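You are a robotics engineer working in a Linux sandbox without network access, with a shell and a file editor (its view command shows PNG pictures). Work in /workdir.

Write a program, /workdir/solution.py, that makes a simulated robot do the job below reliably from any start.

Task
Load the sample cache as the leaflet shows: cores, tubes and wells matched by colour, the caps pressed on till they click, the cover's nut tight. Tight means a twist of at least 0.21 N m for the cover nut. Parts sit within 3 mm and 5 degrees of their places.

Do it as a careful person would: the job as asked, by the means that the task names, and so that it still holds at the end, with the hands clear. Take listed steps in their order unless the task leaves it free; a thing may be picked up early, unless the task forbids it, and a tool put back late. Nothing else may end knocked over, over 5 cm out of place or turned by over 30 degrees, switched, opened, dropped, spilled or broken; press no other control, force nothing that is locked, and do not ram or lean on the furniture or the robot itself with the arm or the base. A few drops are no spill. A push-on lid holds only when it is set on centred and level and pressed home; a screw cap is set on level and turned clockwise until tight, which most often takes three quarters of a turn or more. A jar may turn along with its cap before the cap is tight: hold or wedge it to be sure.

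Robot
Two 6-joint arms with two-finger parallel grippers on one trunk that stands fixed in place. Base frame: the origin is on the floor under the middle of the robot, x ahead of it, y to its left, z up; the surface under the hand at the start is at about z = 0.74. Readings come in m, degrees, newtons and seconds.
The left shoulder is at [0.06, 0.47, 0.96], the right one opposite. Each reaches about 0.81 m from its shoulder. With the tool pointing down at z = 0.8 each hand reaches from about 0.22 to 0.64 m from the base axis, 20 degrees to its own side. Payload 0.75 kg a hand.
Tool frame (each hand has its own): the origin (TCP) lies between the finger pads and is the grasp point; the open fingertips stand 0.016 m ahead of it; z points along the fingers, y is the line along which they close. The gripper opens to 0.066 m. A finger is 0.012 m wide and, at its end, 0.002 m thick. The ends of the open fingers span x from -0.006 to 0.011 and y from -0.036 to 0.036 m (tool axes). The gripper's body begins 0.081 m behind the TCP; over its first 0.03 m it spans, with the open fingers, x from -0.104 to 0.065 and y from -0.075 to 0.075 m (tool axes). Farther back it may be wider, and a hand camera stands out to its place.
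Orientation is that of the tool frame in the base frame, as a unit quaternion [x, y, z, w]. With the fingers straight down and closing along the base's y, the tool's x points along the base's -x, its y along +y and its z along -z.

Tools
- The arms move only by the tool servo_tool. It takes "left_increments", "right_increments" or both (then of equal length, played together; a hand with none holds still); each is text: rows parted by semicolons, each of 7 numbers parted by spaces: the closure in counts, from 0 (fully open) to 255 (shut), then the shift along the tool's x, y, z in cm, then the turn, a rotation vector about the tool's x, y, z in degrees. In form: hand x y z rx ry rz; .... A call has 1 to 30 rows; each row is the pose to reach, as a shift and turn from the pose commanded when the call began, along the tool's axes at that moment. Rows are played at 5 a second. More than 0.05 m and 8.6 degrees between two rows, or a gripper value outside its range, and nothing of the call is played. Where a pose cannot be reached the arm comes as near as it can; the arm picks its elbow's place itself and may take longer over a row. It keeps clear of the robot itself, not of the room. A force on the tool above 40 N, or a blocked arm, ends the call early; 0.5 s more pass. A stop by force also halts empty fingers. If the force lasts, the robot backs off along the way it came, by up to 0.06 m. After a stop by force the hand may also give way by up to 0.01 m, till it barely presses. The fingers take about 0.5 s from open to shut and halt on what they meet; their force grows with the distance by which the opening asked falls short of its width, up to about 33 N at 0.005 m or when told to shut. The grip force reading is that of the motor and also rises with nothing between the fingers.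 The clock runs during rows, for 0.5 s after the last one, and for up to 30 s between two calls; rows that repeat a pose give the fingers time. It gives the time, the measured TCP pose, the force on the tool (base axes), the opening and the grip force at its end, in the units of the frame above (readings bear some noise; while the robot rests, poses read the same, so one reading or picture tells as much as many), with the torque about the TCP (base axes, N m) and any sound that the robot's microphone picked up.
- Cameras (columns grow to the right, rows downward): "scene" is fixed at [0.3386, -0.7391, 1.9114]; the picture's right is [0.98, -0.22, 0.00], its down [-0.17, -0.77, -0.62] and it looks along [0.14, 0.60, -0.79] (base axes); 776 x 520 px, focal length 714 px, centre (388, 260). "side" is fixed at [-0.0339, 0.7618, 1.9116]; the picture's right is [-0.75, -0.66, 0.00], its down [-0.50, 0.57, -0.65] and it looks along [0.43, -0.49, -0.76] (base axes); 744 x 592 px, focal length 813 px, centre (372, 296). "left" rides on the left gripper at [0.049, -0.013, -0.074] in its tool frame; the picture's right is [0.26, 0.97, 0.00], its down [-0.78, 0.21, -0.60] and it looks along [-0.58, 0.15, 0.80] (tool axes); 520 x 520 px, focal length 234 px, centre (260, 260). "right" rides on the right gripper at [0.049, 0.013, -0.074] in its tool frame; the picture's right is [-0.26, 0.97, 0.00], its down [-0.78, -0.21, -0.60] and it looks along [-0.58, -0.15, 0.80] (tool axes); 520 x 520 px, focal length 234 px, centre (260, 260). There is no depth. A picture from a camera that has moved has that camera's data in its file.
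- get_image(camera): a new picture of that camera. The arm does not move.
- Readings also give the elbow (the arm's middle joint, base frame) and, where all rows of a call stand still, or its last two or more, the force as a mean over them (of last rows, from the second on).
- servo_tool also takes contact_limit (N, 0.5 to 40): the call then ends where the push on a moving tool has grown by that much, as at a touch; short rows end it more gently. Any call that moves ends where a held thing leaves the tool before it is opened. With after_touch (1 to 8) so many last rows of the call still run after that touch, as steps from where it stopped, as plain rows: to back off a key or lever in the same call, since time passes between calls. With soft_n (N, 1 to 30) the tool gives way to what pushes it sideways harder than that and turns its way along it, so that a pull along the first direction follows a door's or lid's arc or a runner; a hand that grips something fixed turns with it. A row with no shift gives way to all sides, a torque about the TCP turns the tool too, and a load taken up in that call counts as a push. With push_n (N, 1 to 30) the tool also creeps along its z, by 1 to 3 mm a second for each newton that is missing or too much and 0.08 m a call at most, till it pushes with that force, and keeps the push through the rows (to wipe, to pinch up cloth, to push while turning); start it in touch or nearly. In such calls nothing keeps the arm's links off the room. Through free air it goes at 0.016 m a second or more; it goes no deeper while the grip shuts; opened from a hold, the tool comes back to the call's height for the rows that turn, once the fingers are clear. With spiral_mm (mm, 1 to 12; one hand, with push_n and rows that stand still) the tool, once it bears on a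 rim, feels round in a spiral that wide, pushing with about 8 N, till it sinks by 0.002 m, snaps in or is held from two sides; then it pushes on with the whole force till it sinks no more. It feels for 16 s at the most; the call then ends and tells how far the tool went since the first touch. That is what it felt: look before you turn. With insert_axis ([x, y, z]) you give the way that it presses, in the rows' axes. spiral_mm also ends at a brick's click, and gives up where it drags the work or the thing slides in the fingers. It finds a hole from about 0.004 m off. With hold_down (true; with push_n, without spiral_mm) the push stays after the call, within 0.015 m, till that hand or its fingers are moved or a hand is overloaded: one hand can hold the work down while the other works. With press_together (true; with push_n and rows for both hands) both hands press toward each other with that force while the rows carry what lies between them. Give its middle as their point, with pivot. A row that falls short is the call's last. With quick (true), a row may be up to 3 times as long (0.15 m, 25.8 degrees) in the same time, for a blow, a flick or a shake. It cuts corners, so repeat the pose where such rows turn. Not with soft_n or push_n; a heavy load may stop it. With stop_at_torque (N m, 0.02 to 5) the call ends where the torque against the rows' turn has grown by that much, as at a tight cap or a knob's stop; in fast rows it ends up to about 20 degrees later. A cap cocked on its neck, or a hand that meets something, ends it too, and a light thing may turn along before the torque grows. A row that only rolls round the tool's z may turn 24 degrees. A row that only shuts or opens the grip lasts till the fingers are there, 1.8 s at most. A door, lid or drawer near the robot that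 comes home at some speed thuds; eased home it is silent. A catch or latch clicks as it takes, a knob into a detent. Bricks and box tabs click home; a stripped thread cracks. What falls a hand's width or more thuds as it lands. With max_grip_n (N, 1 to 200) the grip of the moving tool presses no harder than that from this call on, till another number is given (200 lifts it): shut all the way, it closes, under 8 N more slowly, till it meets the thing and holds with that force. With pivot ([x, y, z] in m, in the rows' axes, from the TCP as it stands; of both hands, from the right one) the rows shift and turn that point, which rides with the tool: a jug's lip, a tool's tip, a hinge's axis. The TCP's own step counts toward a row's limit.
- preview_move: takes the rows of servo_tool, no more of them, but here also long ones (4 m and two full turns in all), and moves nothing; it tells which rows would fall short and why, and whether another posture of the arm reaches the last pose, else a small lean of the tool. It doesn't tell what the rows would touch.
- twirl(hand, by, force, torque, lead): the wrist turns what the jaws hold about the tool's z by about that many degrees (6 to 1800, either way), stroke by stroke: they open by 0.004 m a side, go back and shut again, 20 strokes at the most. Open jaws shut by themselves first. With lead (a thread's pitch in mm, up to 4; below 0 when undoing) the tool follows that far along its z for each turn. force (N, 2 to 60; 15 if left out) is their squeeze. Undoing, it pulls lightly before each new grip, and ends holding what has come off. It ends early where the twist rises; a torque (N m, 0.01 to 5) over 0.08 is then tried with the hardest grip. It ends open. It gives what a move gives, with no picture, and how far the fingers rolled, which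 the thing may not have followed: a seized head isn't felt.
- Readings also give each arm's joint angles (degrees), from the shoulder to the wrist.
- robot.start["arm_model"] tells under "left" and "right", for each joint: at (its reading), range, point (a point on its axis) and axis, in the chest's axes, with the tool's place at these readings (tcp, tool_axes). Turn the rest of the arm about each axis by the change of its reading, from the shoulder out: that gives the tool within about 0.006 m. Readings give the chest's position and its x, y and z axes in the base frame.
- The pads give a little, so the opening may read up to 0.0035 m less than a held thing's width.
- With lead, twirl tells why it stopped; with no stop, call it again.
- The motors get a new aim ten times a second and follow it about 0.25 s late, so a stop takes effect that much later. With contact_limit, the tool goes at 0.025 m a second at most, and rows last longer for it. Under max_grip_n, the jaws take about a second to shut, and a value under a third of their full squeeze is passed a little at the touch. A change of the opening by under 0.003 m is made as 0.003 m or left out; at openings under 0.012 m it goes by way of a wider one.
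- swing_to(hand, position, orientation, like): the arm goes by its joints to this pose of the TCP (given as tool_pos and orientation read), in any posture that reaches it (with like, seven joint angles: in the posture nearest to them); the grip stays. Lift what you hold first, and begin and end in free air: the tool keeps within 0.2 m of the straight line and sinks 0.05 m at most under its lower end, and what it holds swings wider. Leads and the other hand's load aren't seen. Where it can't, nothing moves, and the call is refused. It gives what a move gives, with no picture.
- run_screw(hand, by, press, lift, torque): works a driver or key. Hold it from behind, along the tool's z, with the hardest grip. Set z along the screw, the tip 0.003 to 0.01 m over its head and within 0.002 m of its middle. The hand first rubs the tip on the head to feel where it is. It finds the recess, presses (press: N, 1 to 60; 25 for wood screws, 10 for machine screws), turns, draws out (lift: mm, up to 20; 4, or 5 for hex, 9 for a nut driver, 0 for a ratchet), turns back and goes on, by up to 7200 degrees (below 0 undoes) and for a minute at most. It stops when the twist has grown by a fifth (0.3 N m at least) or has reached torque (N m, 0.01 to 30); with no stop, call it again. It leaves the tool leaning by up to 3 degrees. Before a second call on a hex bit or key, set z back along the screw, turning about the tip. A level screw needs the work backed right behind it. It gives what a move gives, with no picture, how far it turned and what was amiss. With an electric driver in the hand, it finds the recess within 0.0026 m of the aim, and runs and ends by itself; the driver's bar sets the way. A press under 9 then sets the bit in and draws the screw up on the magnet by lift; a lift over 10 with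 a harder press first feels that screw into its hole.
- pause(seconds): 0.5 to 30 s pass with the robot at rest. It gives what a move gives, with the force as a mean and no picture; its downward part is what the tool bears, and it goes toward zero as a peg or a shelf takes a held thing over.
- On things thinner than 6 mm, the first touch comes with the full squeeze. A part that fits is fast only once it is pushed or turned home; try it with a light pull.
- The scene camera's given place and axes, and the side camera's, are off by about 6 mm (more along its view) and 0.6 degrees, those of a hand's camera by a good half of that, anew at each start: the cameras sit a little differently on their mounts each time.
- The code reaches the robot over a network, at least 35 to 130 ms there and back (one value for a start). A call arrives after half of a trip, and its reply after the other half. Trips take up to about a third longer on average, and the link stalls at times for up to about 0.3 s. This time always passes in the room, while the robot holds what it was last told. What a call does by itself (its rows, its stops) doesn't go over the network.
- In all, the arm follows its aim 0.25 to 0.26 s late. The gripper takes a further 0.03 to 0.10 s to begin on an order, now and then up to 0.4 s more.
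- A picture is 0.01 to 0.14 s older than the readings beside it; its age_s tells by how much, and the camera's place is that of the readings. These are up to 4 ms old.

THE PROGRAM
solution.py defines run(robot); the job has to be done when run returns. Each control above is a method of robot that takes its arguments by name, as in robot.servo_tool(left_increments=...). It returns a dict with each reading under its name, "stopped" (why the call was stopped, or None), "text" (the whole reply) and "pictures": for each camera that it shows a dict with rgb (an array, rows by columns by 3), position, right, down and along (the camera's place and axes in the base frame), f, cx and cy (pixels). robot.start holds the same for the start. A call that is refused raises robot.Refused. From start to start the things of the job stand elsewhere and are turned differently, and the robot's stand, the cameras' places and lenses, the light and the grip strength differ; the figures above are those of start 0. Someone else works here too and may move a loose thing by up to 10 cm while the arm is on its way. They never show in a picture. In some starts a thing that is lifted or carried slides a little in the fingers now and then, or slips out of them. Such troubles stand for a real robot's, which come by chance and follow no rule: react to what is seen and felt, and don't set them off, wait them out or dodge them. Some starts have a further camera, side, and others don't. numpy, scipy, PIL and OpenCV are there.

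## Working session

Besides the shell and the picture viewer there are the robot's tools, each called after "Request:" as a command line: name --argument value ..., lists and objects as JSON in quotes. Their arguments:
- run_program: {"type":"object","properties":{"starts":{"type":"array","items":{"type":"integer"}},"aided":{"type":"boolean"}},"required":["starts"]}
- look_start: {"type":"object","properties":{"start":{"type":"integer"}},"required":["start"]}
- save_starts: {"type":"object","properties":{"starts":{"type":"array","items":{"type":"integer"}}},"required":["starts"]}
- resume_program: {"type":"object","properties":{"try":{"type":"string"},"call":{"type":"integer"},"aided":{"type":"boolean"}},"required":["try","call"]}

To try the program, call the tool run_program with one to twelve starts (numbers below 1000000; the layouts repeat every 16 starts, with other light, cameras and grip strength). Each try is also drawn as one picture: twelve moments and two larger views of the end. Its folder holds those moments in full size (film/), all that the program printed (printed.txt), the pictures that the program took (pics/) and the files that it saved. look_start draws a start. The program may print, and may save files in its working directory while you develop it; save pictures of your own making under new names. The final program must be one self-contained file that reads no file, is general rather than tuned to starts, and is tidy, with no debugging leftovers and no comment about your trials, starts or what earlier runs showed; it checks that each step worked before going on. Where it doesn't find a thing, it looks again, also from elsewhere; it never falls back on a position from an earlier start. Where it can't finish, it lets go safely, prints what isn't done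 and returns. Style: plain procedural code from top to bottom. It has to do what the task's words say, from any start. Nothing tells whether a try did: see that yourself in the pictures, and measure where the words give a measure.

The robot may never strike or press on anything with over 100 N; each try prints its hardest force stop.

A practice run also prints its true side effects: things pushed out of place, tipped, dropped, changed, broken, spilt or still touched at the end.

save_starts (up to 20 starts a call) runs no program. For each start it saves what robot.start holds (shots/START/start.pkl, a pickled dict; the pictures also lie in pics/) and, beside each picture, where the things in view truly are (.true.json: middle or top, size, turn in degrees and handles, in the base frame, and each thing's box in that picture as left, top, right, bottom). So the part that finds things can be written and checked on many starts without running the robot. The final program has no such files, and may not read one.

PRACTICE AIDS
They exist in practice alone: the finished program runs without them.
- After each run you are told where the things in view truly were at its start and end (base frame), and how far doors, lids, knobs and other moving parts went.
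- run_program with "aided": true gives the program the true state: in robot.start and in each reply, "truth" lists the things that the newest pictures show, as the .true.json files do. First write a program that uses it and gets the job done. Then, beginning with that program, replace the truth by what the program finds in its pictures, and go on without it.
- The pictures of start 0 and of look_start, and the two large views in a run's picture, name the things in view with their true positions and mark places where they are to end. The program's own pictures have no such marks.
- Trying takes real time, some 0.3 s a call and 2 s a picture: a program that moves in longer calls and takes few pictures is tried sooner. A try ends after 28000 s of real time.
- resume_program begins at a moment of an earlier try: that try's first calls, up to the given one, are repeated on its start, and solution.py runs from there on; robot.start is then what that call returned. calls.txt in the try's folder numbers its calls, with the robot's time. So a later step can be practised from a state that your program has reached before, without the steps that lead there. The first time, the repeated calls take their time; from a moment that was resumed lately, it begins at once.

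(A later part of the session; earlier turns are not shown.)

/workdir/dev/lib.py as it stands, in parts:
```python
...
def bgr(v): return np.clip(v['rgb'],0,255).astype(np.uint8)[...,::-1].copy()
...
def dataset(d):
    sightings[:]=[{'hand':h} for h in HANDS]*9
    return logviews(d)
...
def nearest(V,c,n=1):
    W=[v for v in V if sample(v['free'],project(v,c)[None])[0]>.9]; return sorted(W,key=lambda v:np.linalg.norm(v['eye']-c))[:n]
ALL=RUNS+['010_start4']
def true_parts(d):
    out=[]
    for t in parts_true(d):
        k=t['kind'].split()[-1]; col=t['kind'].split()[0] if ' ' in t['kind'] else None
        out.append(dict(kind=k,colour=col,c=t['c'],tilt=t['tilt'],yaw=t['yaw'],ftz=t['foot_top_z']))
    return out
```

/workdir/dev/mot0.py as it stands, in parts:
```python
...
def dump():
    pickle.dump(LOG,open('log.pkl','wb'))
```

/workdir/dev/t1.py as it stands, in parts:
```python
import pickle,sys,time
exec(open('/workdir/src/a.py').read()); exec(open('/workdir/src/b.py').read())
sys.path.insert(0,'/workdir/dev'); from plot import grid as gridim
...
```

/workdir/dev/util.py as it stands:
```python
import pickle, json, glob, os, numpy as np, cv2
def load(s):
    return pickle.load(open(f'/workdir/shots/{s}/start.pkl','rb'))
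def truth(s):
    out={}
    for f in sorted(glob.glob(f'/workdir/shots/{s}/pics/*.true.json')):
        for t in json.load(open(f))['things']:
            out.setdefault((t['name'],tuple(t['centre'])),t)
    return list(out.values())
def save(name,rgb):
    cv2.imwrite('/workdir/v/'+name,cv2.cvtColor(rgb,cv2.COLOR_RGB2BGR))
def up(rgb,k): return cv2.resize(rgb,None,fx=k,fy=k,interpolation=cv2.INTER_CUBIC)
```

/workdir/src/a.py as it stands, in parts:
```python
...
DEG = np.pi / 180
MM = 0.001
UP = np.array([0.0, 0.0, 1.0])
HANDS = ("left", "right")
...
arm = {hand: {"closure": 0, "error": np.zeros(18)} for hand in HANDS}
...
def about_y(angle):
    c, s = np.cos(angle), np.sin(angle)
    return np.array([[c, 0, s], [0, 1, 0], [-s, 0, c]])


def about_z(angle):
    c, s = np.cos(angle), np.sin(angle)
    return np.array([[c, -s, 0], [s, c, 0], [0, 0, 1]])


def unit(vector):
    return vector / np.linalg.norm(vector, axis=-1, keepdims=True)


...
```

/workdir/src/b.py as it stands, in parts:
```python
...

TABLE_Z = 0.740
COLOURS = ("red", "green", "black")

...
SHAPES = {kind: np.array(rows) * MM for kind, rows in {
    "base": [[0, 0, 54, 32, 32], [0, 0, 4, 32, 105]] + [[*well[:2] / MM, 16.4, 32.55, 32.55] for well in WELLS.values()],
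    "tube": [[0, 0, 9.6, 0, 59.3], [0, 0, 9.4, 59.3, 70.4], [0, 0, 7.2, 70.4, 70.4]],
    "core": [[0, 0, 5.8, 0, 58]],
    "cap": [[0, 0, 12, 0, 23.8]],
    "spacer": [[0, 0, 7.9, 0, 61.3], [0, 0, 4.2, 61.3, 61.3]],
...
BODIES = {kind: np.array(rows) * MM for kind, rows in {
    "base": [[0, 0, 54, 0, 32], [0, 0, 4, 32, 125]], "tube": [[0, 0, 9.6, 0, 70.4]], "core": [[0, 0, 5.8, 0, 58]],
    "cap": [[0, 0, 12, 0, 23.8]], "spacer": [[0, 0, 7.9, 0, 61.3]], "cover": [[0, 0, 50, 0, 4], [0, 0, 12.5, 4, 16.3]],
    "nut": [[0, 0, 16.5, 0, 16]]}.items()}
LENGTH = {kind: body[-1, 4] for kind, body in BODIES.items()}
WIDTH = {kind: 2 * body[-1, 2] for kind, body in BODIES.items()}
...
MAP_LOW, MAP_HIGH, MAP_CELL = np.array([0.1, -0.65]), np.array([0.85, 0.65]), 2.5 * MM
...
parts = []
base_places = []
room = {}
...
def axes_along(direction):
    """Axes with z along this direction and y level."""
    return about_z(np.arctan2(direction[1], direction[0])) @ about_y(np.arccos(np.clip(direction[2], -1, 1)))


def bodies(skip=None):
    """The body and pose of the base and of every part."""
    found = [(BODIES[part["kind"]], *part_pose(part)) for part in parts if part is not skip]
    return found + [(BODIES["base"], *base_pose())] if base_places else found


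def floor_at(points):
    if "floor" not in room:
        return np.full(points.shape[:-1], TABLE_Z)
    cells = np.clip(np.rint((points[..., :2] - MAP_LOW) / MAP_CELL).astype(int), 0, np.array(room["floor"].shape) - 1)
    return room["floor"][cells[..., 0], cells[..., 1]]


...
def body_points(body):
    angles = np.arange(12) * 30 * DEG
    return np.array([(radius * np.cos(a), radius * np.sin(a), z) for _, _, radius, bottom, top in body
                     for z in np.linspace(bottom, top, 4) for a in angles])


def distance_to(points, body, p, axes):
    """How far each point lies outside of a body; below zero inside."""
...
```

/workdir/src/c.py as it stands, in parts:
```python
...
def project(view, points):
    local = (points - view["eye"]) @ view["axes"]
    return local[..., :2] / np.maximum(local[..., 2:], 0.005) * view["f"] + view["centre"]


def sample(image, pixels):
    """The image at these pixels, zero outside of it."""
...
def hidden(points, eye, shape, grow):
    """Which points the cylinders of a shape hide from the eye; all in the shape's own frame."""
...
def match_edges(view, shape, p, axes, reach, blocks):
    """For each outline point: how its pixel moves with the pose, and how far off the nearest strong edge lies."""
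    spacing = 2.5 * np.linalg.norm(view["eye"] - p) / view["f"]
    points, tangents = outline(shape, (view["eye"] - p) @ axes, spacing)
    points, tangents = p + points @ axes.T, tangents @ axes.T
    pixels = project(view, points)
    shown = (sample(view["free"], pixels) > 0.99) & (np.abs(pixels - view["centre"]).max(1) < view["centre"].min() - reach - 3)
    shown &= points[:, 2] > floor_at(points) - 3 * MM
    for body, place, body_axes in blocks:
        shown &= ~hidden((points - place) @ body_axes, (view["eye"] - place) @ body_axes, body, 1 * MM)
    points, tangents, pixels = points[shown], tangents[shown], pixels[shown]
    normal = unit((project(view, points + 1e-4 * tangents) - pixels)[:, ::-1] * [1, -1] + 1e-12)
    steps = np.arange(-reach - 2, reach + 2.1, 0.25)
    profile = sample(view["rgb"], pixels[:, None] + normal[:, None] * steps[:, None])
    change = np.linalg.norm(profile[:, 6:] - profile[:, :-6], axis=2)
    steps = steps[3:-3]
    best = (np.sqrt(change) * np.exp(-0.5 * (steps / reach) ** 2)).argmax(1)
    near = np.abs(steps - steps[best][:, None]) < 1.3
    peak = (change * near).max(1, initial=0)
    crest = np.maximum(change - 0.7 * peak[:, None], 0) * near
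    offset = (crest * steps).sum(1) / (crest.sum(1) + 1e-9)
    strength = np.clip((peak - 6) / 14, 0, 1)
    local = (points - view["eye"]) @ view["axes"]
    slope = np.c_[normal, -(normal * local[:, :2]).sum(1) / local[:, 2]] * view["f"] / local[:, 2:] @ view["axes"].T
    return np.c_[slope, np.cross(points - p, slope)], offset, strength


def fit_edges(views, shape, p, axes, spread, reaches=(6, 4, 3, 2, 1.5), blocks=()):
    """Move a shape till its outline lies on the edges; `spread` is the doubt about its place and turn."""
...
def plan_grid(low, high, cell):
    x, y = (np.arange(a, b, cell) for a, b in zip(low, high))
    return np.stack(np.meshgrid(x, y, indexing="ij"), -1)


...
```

```bash
cd /workdir; cat > dev/t22.py <<'EOF'
exec(open('/workdir/dev/lib.py').read())
REF=np.array([108,130,112.])
def gains(V):
    G=plan_grid((.25,-.3),(.68,.3),.005); G=np.dstack([G,np.full(G.shape[:2],TABLE_Z)]).reshape(-1,3); out={}
    for h in HANDS:
        C=np.vstack([sample(v['rgb'],project(v,G))[sample(v['free'],project(v,G))>.99] for v in V if v['hand']==h])
        out[h]=REF/np.median(C[(C[:,1]>C[:,0]*1.05)&(C[:,1]>C[:,2])],0)
    return out
S={}; POSES={}
for d in ALL:
    V=dataset(d)[:16]; T=true_parts(d); g=gains(V); POSES[d]=[]
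    for t in T:
        k=t['kind']; W=nearest(V,t['c'],4); best=None
        dirs=[UP] if t['tilt']<3 else [about_z(y*DEG)@about_y(t['tilt']*DEG)@UP for y in range(0,360,15)]
        for a in dirs:
            f=fit_edges(W,SHAPES[k],t['c']-a*LENGTH[k]/2,axes_along(a),[.002]*3+[.003 if t['tilt']<3 else .06]*3,(3,2,1.5))
            if best is None or f['support']>best['support']: best=f
        t.update(p=best['p'],axes=best['axes'],support=best['support']); POSES[d].append(t)
        if t['tilt']>3 or best['support']<.5: print(d,k,t['colour'],t['tilt'],t['yaw'],best['axes'][:,2],round(best['support'],2),(best['p']+best['axes'][:,2]*LENGTH[k]/2-t['c'])*1000)
    for t in POSES[d]:
        k=t['kind']; L=LENGTH[k]; a=t['axes'][:,2]
        sets={'tube':{'':(24,54),'neck':(62,66)},'core':{'':(24,52)},'cap':{'':(6,20)},'spacer':{'':(8,52)},'cover':{'':(6,10)},'nut':{'':(4,8)}}[k]
        for nm,(z0,z1) in sets.items():
            for v in nearest(V,t['c'],6):
                side=unit(np.cross(a,v['eye']-t['c'])); r=WIDTH[k]/2
                P=np.array([t['p']+a*z*MM+side*s*r for z in np.linspace(z0,z1,6) for s in ((-.6,-.3,0,.3,.6) if k not in('nut','cover') else (-.7,-.6,.6,.7))])
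                ok=sample(v['free'],project(v,P))>.99
                for o in POSES[d]:
                    if o is not t: ok&=~hidden((P-o['p'])@o['axes'],(v['eye']-o['p'])@o['axes'],BODIES[o['kind']],.002)
                key=nm or (k+' '+(t['colour'] or '')); key+=' lying' if t['tilt']>45 else ''
                S.setdefault(key,[]).append(sample(v['rgb'],project(v,P))[ok]*g[v['hand']])
pickle.dump((POSES,S),open('dev/poses.pkl','wb'))
for k in sorted(S):
    C=np.log(np.vstack(S[k])+8); F=np.c_[C[:,0]-C[:,1],C[:,2]-C[:,1],C.mean(1)]
    print('%-18s'%k,len(F),*[np.percentile(F[:,i],[10,30,50,70,90]) for i in range(3)])
EOF
time python3 dev/t22.py
```

```text
008_start0 tube black 73 -54.0 [-0.03  0.96  0.28] 0.8 [0.42 0.22 0.26]
009_start17 cover None 9 2.0 [ 0.15 -0.01  0.99] 0.92 [-0.46 -0.47  0.48]
009_start17 nut None 27 -2.0 [-0.02 -0.44  0.9 ] 0.75 [ 0.3  -1.18 -0.54]
008_start2 tube green 90 -91.0 [ 1.   -0.01  0.  ] 0.75 [ 0.64 -0.04 -0.9 ]
008_start2 cap None 89 87.0 [1.   0.01 0.03] 0.76 [ 0.13 -0.29 -0.  ]
009_start19 cap None 89 86.0 [-1.    0.06 -0.02] 0.87 [-1.71  0.65 -1.18]
008_start5 tube black 72 26.0 [-0.01  0.95  0.3 ] 0.74 [ 2.42  0.13 -0.12]
008_start5 nut None 14 22.0 [-0.26  0.    0.97] 0.75 [-2.13  0.28  0.32]
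009_start22 tube black 91 91.0 [ 1.    0.02 -0.03] 0.82 [ 2.52 -0.64 -0.95]
009_start22 cap None 89 13.0 [ 0.22 -0.98  0.04] 0.64 [-0.43 -0.43  0.16]
009_start22 cap None 88 105.0 [ 0.97  0.25 -0.  ] 0.78 [-1.04  0.63  0.37]
008_start8 spacer None 90 -168.0 [-0.23  0.97  0.01] 0.87 [ 0.98 -1.89  0.86]
008_start8 cap None 89 -100.0 [ 1.   -0.09  0.05] 0.84 [ 3.51 -1.58  1.1 ]
008_start8 nut None 0 -57.0 [ 0. -0.  1.] 0.48 [ 1.77 -0.82  0.15]
009_start25 tube black 73 117.0 [0.1  0.95 0.3 ] 0.63 [-0.74 -0.06 -0.47]
009_start26 cap None 89 -1.0 [-0.05 -1.   -0.  ] 0.87 [-0.8  -0.59 -0.2 ]
009_start26 nut None 16 -91.0 [-0.29 -0.06  0.95] 0.73 [-2.09  0.09  0.94]
009_start27 tube black 71 178.0 [-0.02  0.94  0.34] 0.82 [2.52 0.24 0.12]
009_start27 tube green 90 -93.0 [ 1.   -0.07 -0.  ] 0.72 [ 0.44 -1.6  -0.04]
009_start28 tube black 90 84.0 [ 0.99 -0.11 -0.01] 0.8 [ 0.35 -0.05 -0.78]
009_start28 tube green 90 94.0 [ 1.    0.06 -0.01] 0.79 [ 0.79 -0.08 -1.37]
009_start29 tube black 78 -144.0 [0.17 0.96 0.22] 0.77 [-2.77  1.11 -0.23]
009_start29 nut None 0 90.0 [ 0. -0.  1.] 0.45 [ 1.83  0.25 -0.21]
009_start31 tube black 90 -99.0 [ 0.99 -0.17 -0.  ] 0.85 [ 1.58 -0.31  0.16]
009_start31 spacer None 90 3.0 [ 0.04 -1.    0.01] 0.79 [-0.48  0.39 -1.1 ]
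009_start31 cap None 89 100.0 [1.   0.06 0.02] 0.81 [-0.94  0.5   0.52]
009_start31 nut None 34 165.0 [-0.4  -0.37  0.84] 0.72 [-1.63  0.66  0.1 ]
cap                6048 [-0.01  0.01  0.02  0.03  0.08] [-0.18 -0.09 -0.07 -0.06 -0.02] [4.86 5.26 5.46 5.54 5.62]
cap  lying         654 [-0.01  0.01  0.02  0.02  0.03] [-0.11 -0.09 -0.08 -0.07 -0.05] [5.22 5.4  5.5  5.56 5.6 ]
core black         2625 [-0.04 -0.01  0.02  0.06  0.13] [-0.23 -0.12 -0.07 -0.03 -0.  ] [3.21 3.46 3.64 3.79 3.98]
core green         2572 [-0.29 -0.26 -0.24 -0.22 -0.18] [-0.86 -0.77 -0.71 -0.66 -0.6 ] [3.91 4.09 4.24 4.38 4.61]
core red           2680 [0.74 0.79 0.83 0.87 0.95] [-0.61 -0.55 -0.51 -0.48 -0.44] [3.65 3.86 4.   4.12 4.28]
cover              2127 [-0.54 -0.49 -0.46 -0.43 -0.4 ] [0.47 0.49 0.51 0.52 0.55] [4.21 4.58 4.74 4.81 4.88]
neck               5683 [-0.04 -0.    0.02  0.05  0.09] [-0.19 -0.13 -0.1  -0.07 -0.02] [3.4  4.58 4.71 4.79 4.89]
neck lying         1794 [-0.74 -0.24 -0.05 -0.01  0.02] [-0.56 -0.2  -0.06 -0.02  0.09] [3.89 4.15 4.47 4.7  5.22]
nut                2070 [-0.03 -0.01  0.    0.01  0.05] [-0.06 -0.03 -0.02 -0.    0.02] [3.68 3.99 4.13 4.29 4.48]
spacer             2181 [0.03 0.25 0.36 0.4  0.43] [-1.86 -1.71 -1.6  -1.46 -1.23] [3.85 4.   4.1  4.19 4.3 ]
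spacer  lying      325 [0.07 0.17 0.23 0.27 0.31] [-1.83 -1.54 -1.35 -1.11 -0.49] [3.55 3.75 4.02 4.54 5.28]
tube black         1173 [0.01 0.09 0.16 0.21 0.26] [-0.46 -0.37 -0.31 -0.23 -0.12] [3.47 3.63 3.72 3.83 4.74]
tube black lying   1241 [-0.09 -0.03 -0.01  0.    0.02] [-0.08 -0.05 -0.04 -0.01  0.09] [3.34 3.77 4.04 4.18 4.58]
tube green         2113 [-0.65 -0.47 -0.36 -0.26  0.02] [-0.78 -0.72 -0.68 -0.62 -0.17] [3.84 3.97 4.05 4.13 4.73]
tube green lying   519 [-0.78 -0.76 -0.75 -0.72 -0.66] [-0.63 -0.58 -0.57 -0.56 -0.55] [4.08 4.43 4.56 4.65 4.73]
tube red           2580 [0.16 0.81 0.88 0.93 1.01] [-0.54 -0.5  -0.46 -0.36 -0.17] [3.82 3.96 4.04 4.12 4.71]
real	0m17.104s
user	0m16.873s
sys	0m0.393s
```

```bash
cd /workdir; cat > src/f.py <<'EOF'


# ---------------------------------------------------------------- finding the parts

# Once the table's colour is set to TABLE_RGB, each mark is a range of log red over green, log blue over green and log light.
TABLE_RGB = np.array([108, 130, 112])
MARKS = {"table": ((-0.38, -0.07), (-0.33, 0.03), (3.4, 5.6)), "wood": ((0.08, 0.42), (-0.9, -0.22), (3.9, 9)),
         "white": ((-0.07, 0.12), (-0.25, 0.06), (4.9, 9)), "black": ((-0.1, 0.27), (-0.44, 0.14), (0, 4.45)),
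         "green": ((-1.3, -0.1), (-1.1, -0.42), (3.2, 9)), "red": ((0.68, 2), (-1, -0.1), (3.2, 4.7)),
         "brass": ((-0.05, 0.6), (-3, -1), (3.2, 9)), "blue": ((-0.9, -0.25), (0.3, 1), (3.8, 9))}


def balance(views):
    """Set each camera's colour balance by the table."""
    grid = plan_grid((0.25, -0.3), (0.68, 0.3), 5 * MM).reshape(-1, 2)
    points = np.c_[grid, np.full(len(grid), TABLE_Z)]
    for hand in HANDS:
        seen = np.vstack([sample(view["rgb"], project(view, points))[sample(view["free"], project(view, points)) > 0.99]
                          for view in views if view["hand"] == hand])
        arm[hand]["gain"] = TABLE_RGB / np.median(seen[(seen[:, 1] > 1.05 * seen[:, 0]) & (seen[:, 1] > seen[:, 2])], 0)


def marked(view, mark):
    """How well each pixel has the colour of this mark, from 0 to 1."""
    if mark not in view:
        r, g, b = np.moveaxis(np.log(cv2.GaussianBlur(view["rgb"].astype(np.float32), (0, 0), 0.6) * arm[view["hand"]]["gain"] + 8), -1, 0)
        inside = [np.minimum(tone - low, high - tone) / soft for tone, (low, high), soft in zip((r - g, b - g, (r + g + b) / 3), MARKS[mark], (0.07, 0.12, 0.3))]
        view[mark] = (np.clip(0.5 + np.min(inside, 0), 0, 1) * view["free"]).astype(np.float32)
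    return view[mark]
EOF
cat > dev/t23.py <<'EOF'
exec(open('/workdir/dev/lib.py').read())
ims=[]
COL={'table':(90,130,90),'wood':(90,160,210),'white':(255,255,255),'black':(200,0,200),'green':(0,255,0),'red':(0,0,255),'brass':(0,255,255),'blue':(255,0,0)}
for d,idx in zip(sys.argv[1::2],sys.argv[2::2]):
    V=dataset(d)[:16]; balance(V)
    for i in map(int,idx.split(',')):
        v=V[i]; im=np.zeros((520,520,3))
        for m,c in COL.items(): a=marked(v,m)[...,None]; im=im*(1-a)+a*np.array(c)
        ims+=[bgr(v)[:330],im.astype(np.uint8)[:330]]
gridim(ims,4)
EOF
python3 dev/t23.py 008_start2 2,12 008_start0 12,4 009_start28 12,14 009_start31 12,5
```

```text
(no output)
```

View /workdir/v/a.png

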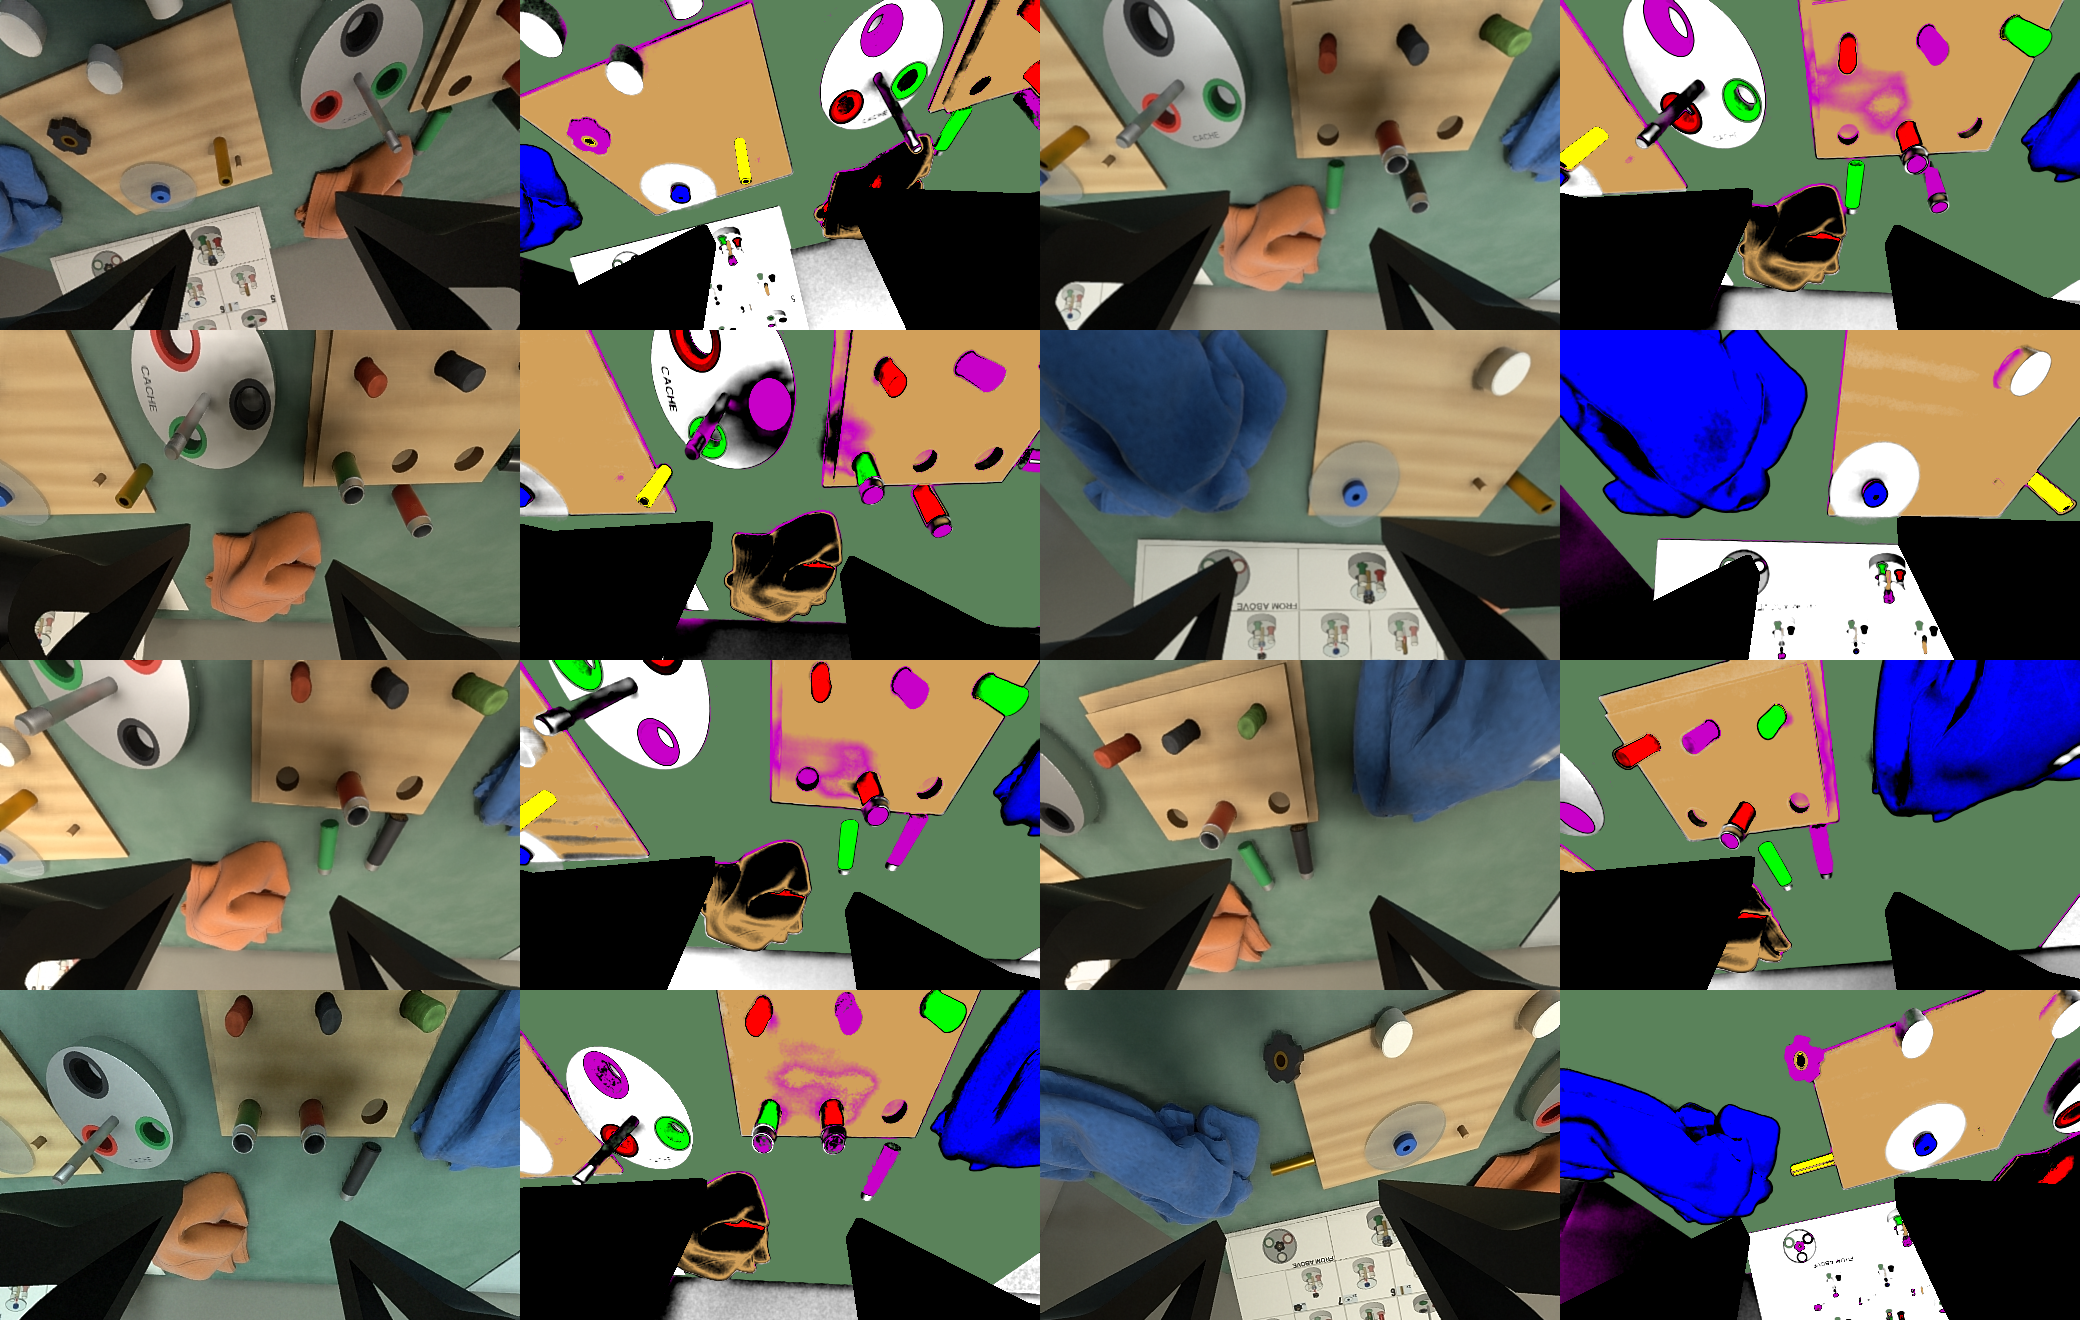

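```bash
cd /workdir; cat >> src/f.py <<'EOF'


def map_ground(views):
    """Note where bare table and where wood shows; of the two wooden things, the narrow one is the higher."""
    grid = plan_grid(MAP_LOW, MAP_HIGH, MAP_CELL)
    table, wood, seen = np.zeros((3,) + grid.shape[:2])
    for view in views:
        table += sample(marked(view, "table"), project(view, np.insert(grid, 2, TABLE_Z, -1))) > 0.7
        pixels = project(view, np.insert(grid, 2, BOARD_Z, -1))
        wood += sample(marked(view, "wood"), pixels)
        seen += sample(view["free"], pixels)
    table = table >= np.where(seen > 3.5, 2, 1)
    labels, count = ndimage.label(ndimage.binary_opening((wood > 0.45 * seen) & ~table, iterations=2))
    ground = np.where(table, TABLE_Z, np.nan)
    for label in range(1, count + 1):
        cells = np.argwhere(labels == label).astype(np.int32)
        width = min(cv2.minAreaRect(cells)[1]) * MAP_CELL
        if len(cells) * MAP_CELL ** 2 > 0.009:
            area = cv2.fillConvexPoly(np.zeros(table.shape, np.uint8), cv2.convexHull(cells[:, ::-1].copy()), 1)
            ground[(area > 0) & ~table] = HOLDER_Z if width < 0.165 else BOARD_Z
    room["unknown"] = np.isnan(ground)
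    room["ground"] = ground[tuple(ndimage.distance_transform_edt(room["unknown"], return_indices=True)[1])]
    room["floor"] = room["ground"]


def map_heaps():
    """What is neither ground nor a known thing is taken for a heap that rises from its edge."""
    grid = plan_grid(MAP_LOW, MAP_HIGH, MAP_CELL)
    for body, p, axes in bodies():
        for z in (0.005, 0.015, 0.025):
            room["unknown"] &= distance_to(np.insert(grid, 2, TABLE_Z + z, -1), body, p, axes) > 4 * MM
    depth = ndimage.distance_transform_edt(ndimage.binary_opening(np.pad(room["unknown"], 9, "edge"), iterations=2))[9:-9, 9:-9]
    room["floor"] = np.maximum(ndimage.maximum_filter(room["ground"], 3), TABLE_Z + np.minimum(1.5 * depth * MAP_CELL, 0.09))
    room["floor"][grid[..., 0] < PLATFORM_X] = PLATFORM_Z


def mark_of(part):
    return part["colour"] or {"cap": "white", "spacer": "brass", "cover": "blue", "nut": "black"}[part["kind"]]


def blobs(views, marks, low, high, known):
    """For each mark, the places between two corners where the views agree on a small patch of it."""
    cell = 4 * MM
    grid = np.stack(np.meshgrid(*[np.arange(a, b, cell) for a, b in zip(low, high)], indexing="ij"), -1)
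    totals, seen = np.zeros((len(marks),) + grid.shape[:3], np.float32), 0.7
    for view in views:
        pixels = project(view, grid)
        seen = seen + sample(view["free"], pixels)
        for total, mark in zip(totals, marks):
            total += sample(marked(view, mark), pixels)
    found = {}
    for total, mark in zip(totals, marks):
        share = total / seen
        patch = ndimage.gaussian_filter(share, 0.8) - ndimage.uniform_filter(share, (15, 15, 1))
        peaks = (patch == ndimage.maximum_filter(patch, (7, 7, 15))) & (patch > 0.15)
        places = grid[peaks][np.argsort(-patch[peaks])]
        for body, p, axes in known:
            places = places[distance_to(places, body, p, axes) > 3 * MM]
        found[mark] = places[:8]
    return found


# The coloured stretch of each kind: radius, bottom, top.
PAINTED = {kind: np.array(row) * MM for kind, row in {"tube": (9.6, 0, 59.3), "core": (5.8, 0, 58), "cap": (12, 0, 23.8), "spacer": (7.9, 0, 61.3),
                                                      "cover": (12.5, 4, 16.3), "nut": (15.5, 4, 16)}.items()}
# Test points on a cylinder's picture: shares of its half length, of its radius sideways and lengthways, and of a margin likewise.
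PROBES_IN = np.array([(a, b, 0, 0, 0) for a in (-0.85, -0.42, 0, 0.42, 0.85) for b in (-0.72, 0, 0.72)]
                     + [(0.88 * s, b, 0.65 * s, 0, 0) for s in (-1, 1) for b in (-0.35, 0.35)])
PROBES_OUT = np.array([(a, s, 0, s, 0) for a in (-0.8, -0.27, 0.27, 0.8) for s in (-1, 1)]
                      + [(s, b, 0.9 * s, 0, s) for s in (-1, 1) for b in (-0.4, 0.4)])


def likeness(views, part, middles, directions):
    """For many poses at once: how much more the part's colour shows inside its outline than outside."""
    radius, bottom, top = PAINTED[part["kind"]]
    a, b, c, d, e = np.vstack([PROBES_IN, PROBES_OUT]).T[:, None, :, None]
    total, seen = 0, 0.5
    for view in views:
        sight = unit(view["eye"] - middles)
        side = unit(np.cross(directions, sight) + 1e-9)
        slant = np.abs((sight * directions).sum(1))[:, None, None]
        core = middles[:, None] + a * (top - bottom) / 2 * directions[:, None]
        points = core + (b * radius + d * 3 * MM) * side[:, None] + (c * radius * slant + e * 3 * MM) * np.cross(sight, side)[:, None]
        pixels = project(view, points)
        shown = sample(view["free"], pixels) * (core[..., 2] > floor_at(core, "ground"))
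        values = sample(marked(view, mark_of(part)), pixels) * shown
        (inside, outside), (count_in, count_out) = ([piece.sum(1) for piece in np.split(x, [len(PROBES_IN)], 1)] for x in (values, shown))
        weight = np.minimum(count_in / len(PROBES_IN), count_out / len(PROBES_OUT)) ** 0.5 * (0.25 / np.linalg.norm(view["eye"] - middles, axis=1)) ** 2
        total, seen = total + weight * (inside / (count_in + 1) - outside / (count_out + 1)), seen + weight
    return total / seen


def nearest_views(views, p, count):
    showing = [view for view in views if sample(view["free"], project(view, p)[None])[0] > 0.9]
    return sorted(showing, key=lambda view: np.linalg.norm(view["eye"] - p))[:count]


def best_likeness(views, part, place):
    """The standing and the not standing pose near a place that look most like the part: likeness, middle, direction."""
    chance = np.random.default_rng(0)
    radius, bottom, top = PAINTED[part["kind"]]
    views, found = nearest_views(views, place, 7), []
    for tilt in (0, 1) if views else ():
        middles, directions = place[None], UP[None]
        for shift, swerve in ((0.008, 5), (0.005, 0.25), (0.003, 0.12), (0.0015, 0.06)):
            picks = chance.integers(len(middles), size=500 if tilt else 150)
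            directions = unit(directions[picks] + tilt * swerve * chance.normal(size=(len(picks), 3)))
            middles = middles[picks] + shift * (chance.normal(size=(len(picks), 3)) + chance.normal(size=(len(picks), 1)) * directions)
            under = np.abs(directions[:, 2]) * (top - bottom) / 2 + radius * np.hypot(*directions[:, :2].T)
            middles[:, 2] = np.clip(middles[:, 2], TABLE_Z + under, TABLE_Z + under + (0.05 if tilt else bottom + 0.026))
            scores = likeness(views, part, middles, directions)
            best = np.argsort(-scores)[:12]
            middles, directions = middles[best], directions[best]
        found.append((scores[best[0]], middles[0], directions[0]))
    return found
EOF
python3 - <<'EOF'
import re
s=open('/workdir/src/b.py').read()
s=s.replace('''TABLE_Z = 0.740
''','''TABLE_Z, BOARD_Z, HOLDER_Z = 0.740, 0.748, 0.764
PLATFORM_X, PLATFORM_Z = 0.2, 0.83
''')
s=s.replace('''def floor_at(points):
    if "floor" not in room:
        return np.full(points.shape[:-1], TABLE_Z)
    cells = np.clip(np.rint((points[..., :2] - MAP_LOW) / MAP_CELL).astype(int), 0, np.array(room["floor"].shape) - 1)
    return room["floor"][cells[..., 0], cells[..., 1]]''','''def floor_at(points, layer="floor"):
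    """The height under these points: of the hard "ground", or of the "floor" with all that is heaped on it."""
    if layer not in room:
        return np.full(points.shape[:-1], TABLE_Z)
    cells = np.clip(np.rint((points[..., :2] - MAP_LOW) / MAP_CELL).astype(int), 0, np.array(room[layer].shape) - 1)
    return room[layer][cells[..., 0], cells[..., 1]]''')
open('/workdir/src/b.py','w').write(s)
s=open('/workdir/src/c.py').read()
s=s.replace('floor_at(points) - 3 * MM','floor_at(points, "ground") - 3 * MM')
open('/workdir/src/c.py','w').write(s)
EOF
cat > dev/t24.py <<'EOF'
exec(open('/workdir/dev/lib.py').read())
POSES,_=pickle.load(open('dev/poses.pkl','rb'))
ims=[]
for d in (sys.argv[1:] or ALL):
    room.clear(); V=dataset(d)[:16]; base_places[:]=base_places[:1]; balance(V); t0=time.time(); map_ground(V)
    parts[:]=[dict(kind=t['kind'],colour=t['colour'],frame='room',p=t['p'],axes=t['axes']) for t in POSES[d]]; map_heaps()
    im=cv2.applyColorMap(np.clip(np.sqrt((room['floor']-.74)/.09)*255,0,255).astype(np.uint8),cv2.COLORMAP_VIRIDIS)
    for b,p,R in bodies():
        for x in p+body_points(b)@R.T: i,j=np.rint((x[:2]-MAP_LOW)/MAP_CELL).astype(int); im[i,j]=(0,0,255)
    cv2.putText(im,d,(5,15),0,.5,(0,0,0)); ims.append(im)
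gridim(ims,3)
EOF
time python3 dev/t24.py
```

```text
real	0m25.298s
user	0m24.678s
sys	0m1.336s
```

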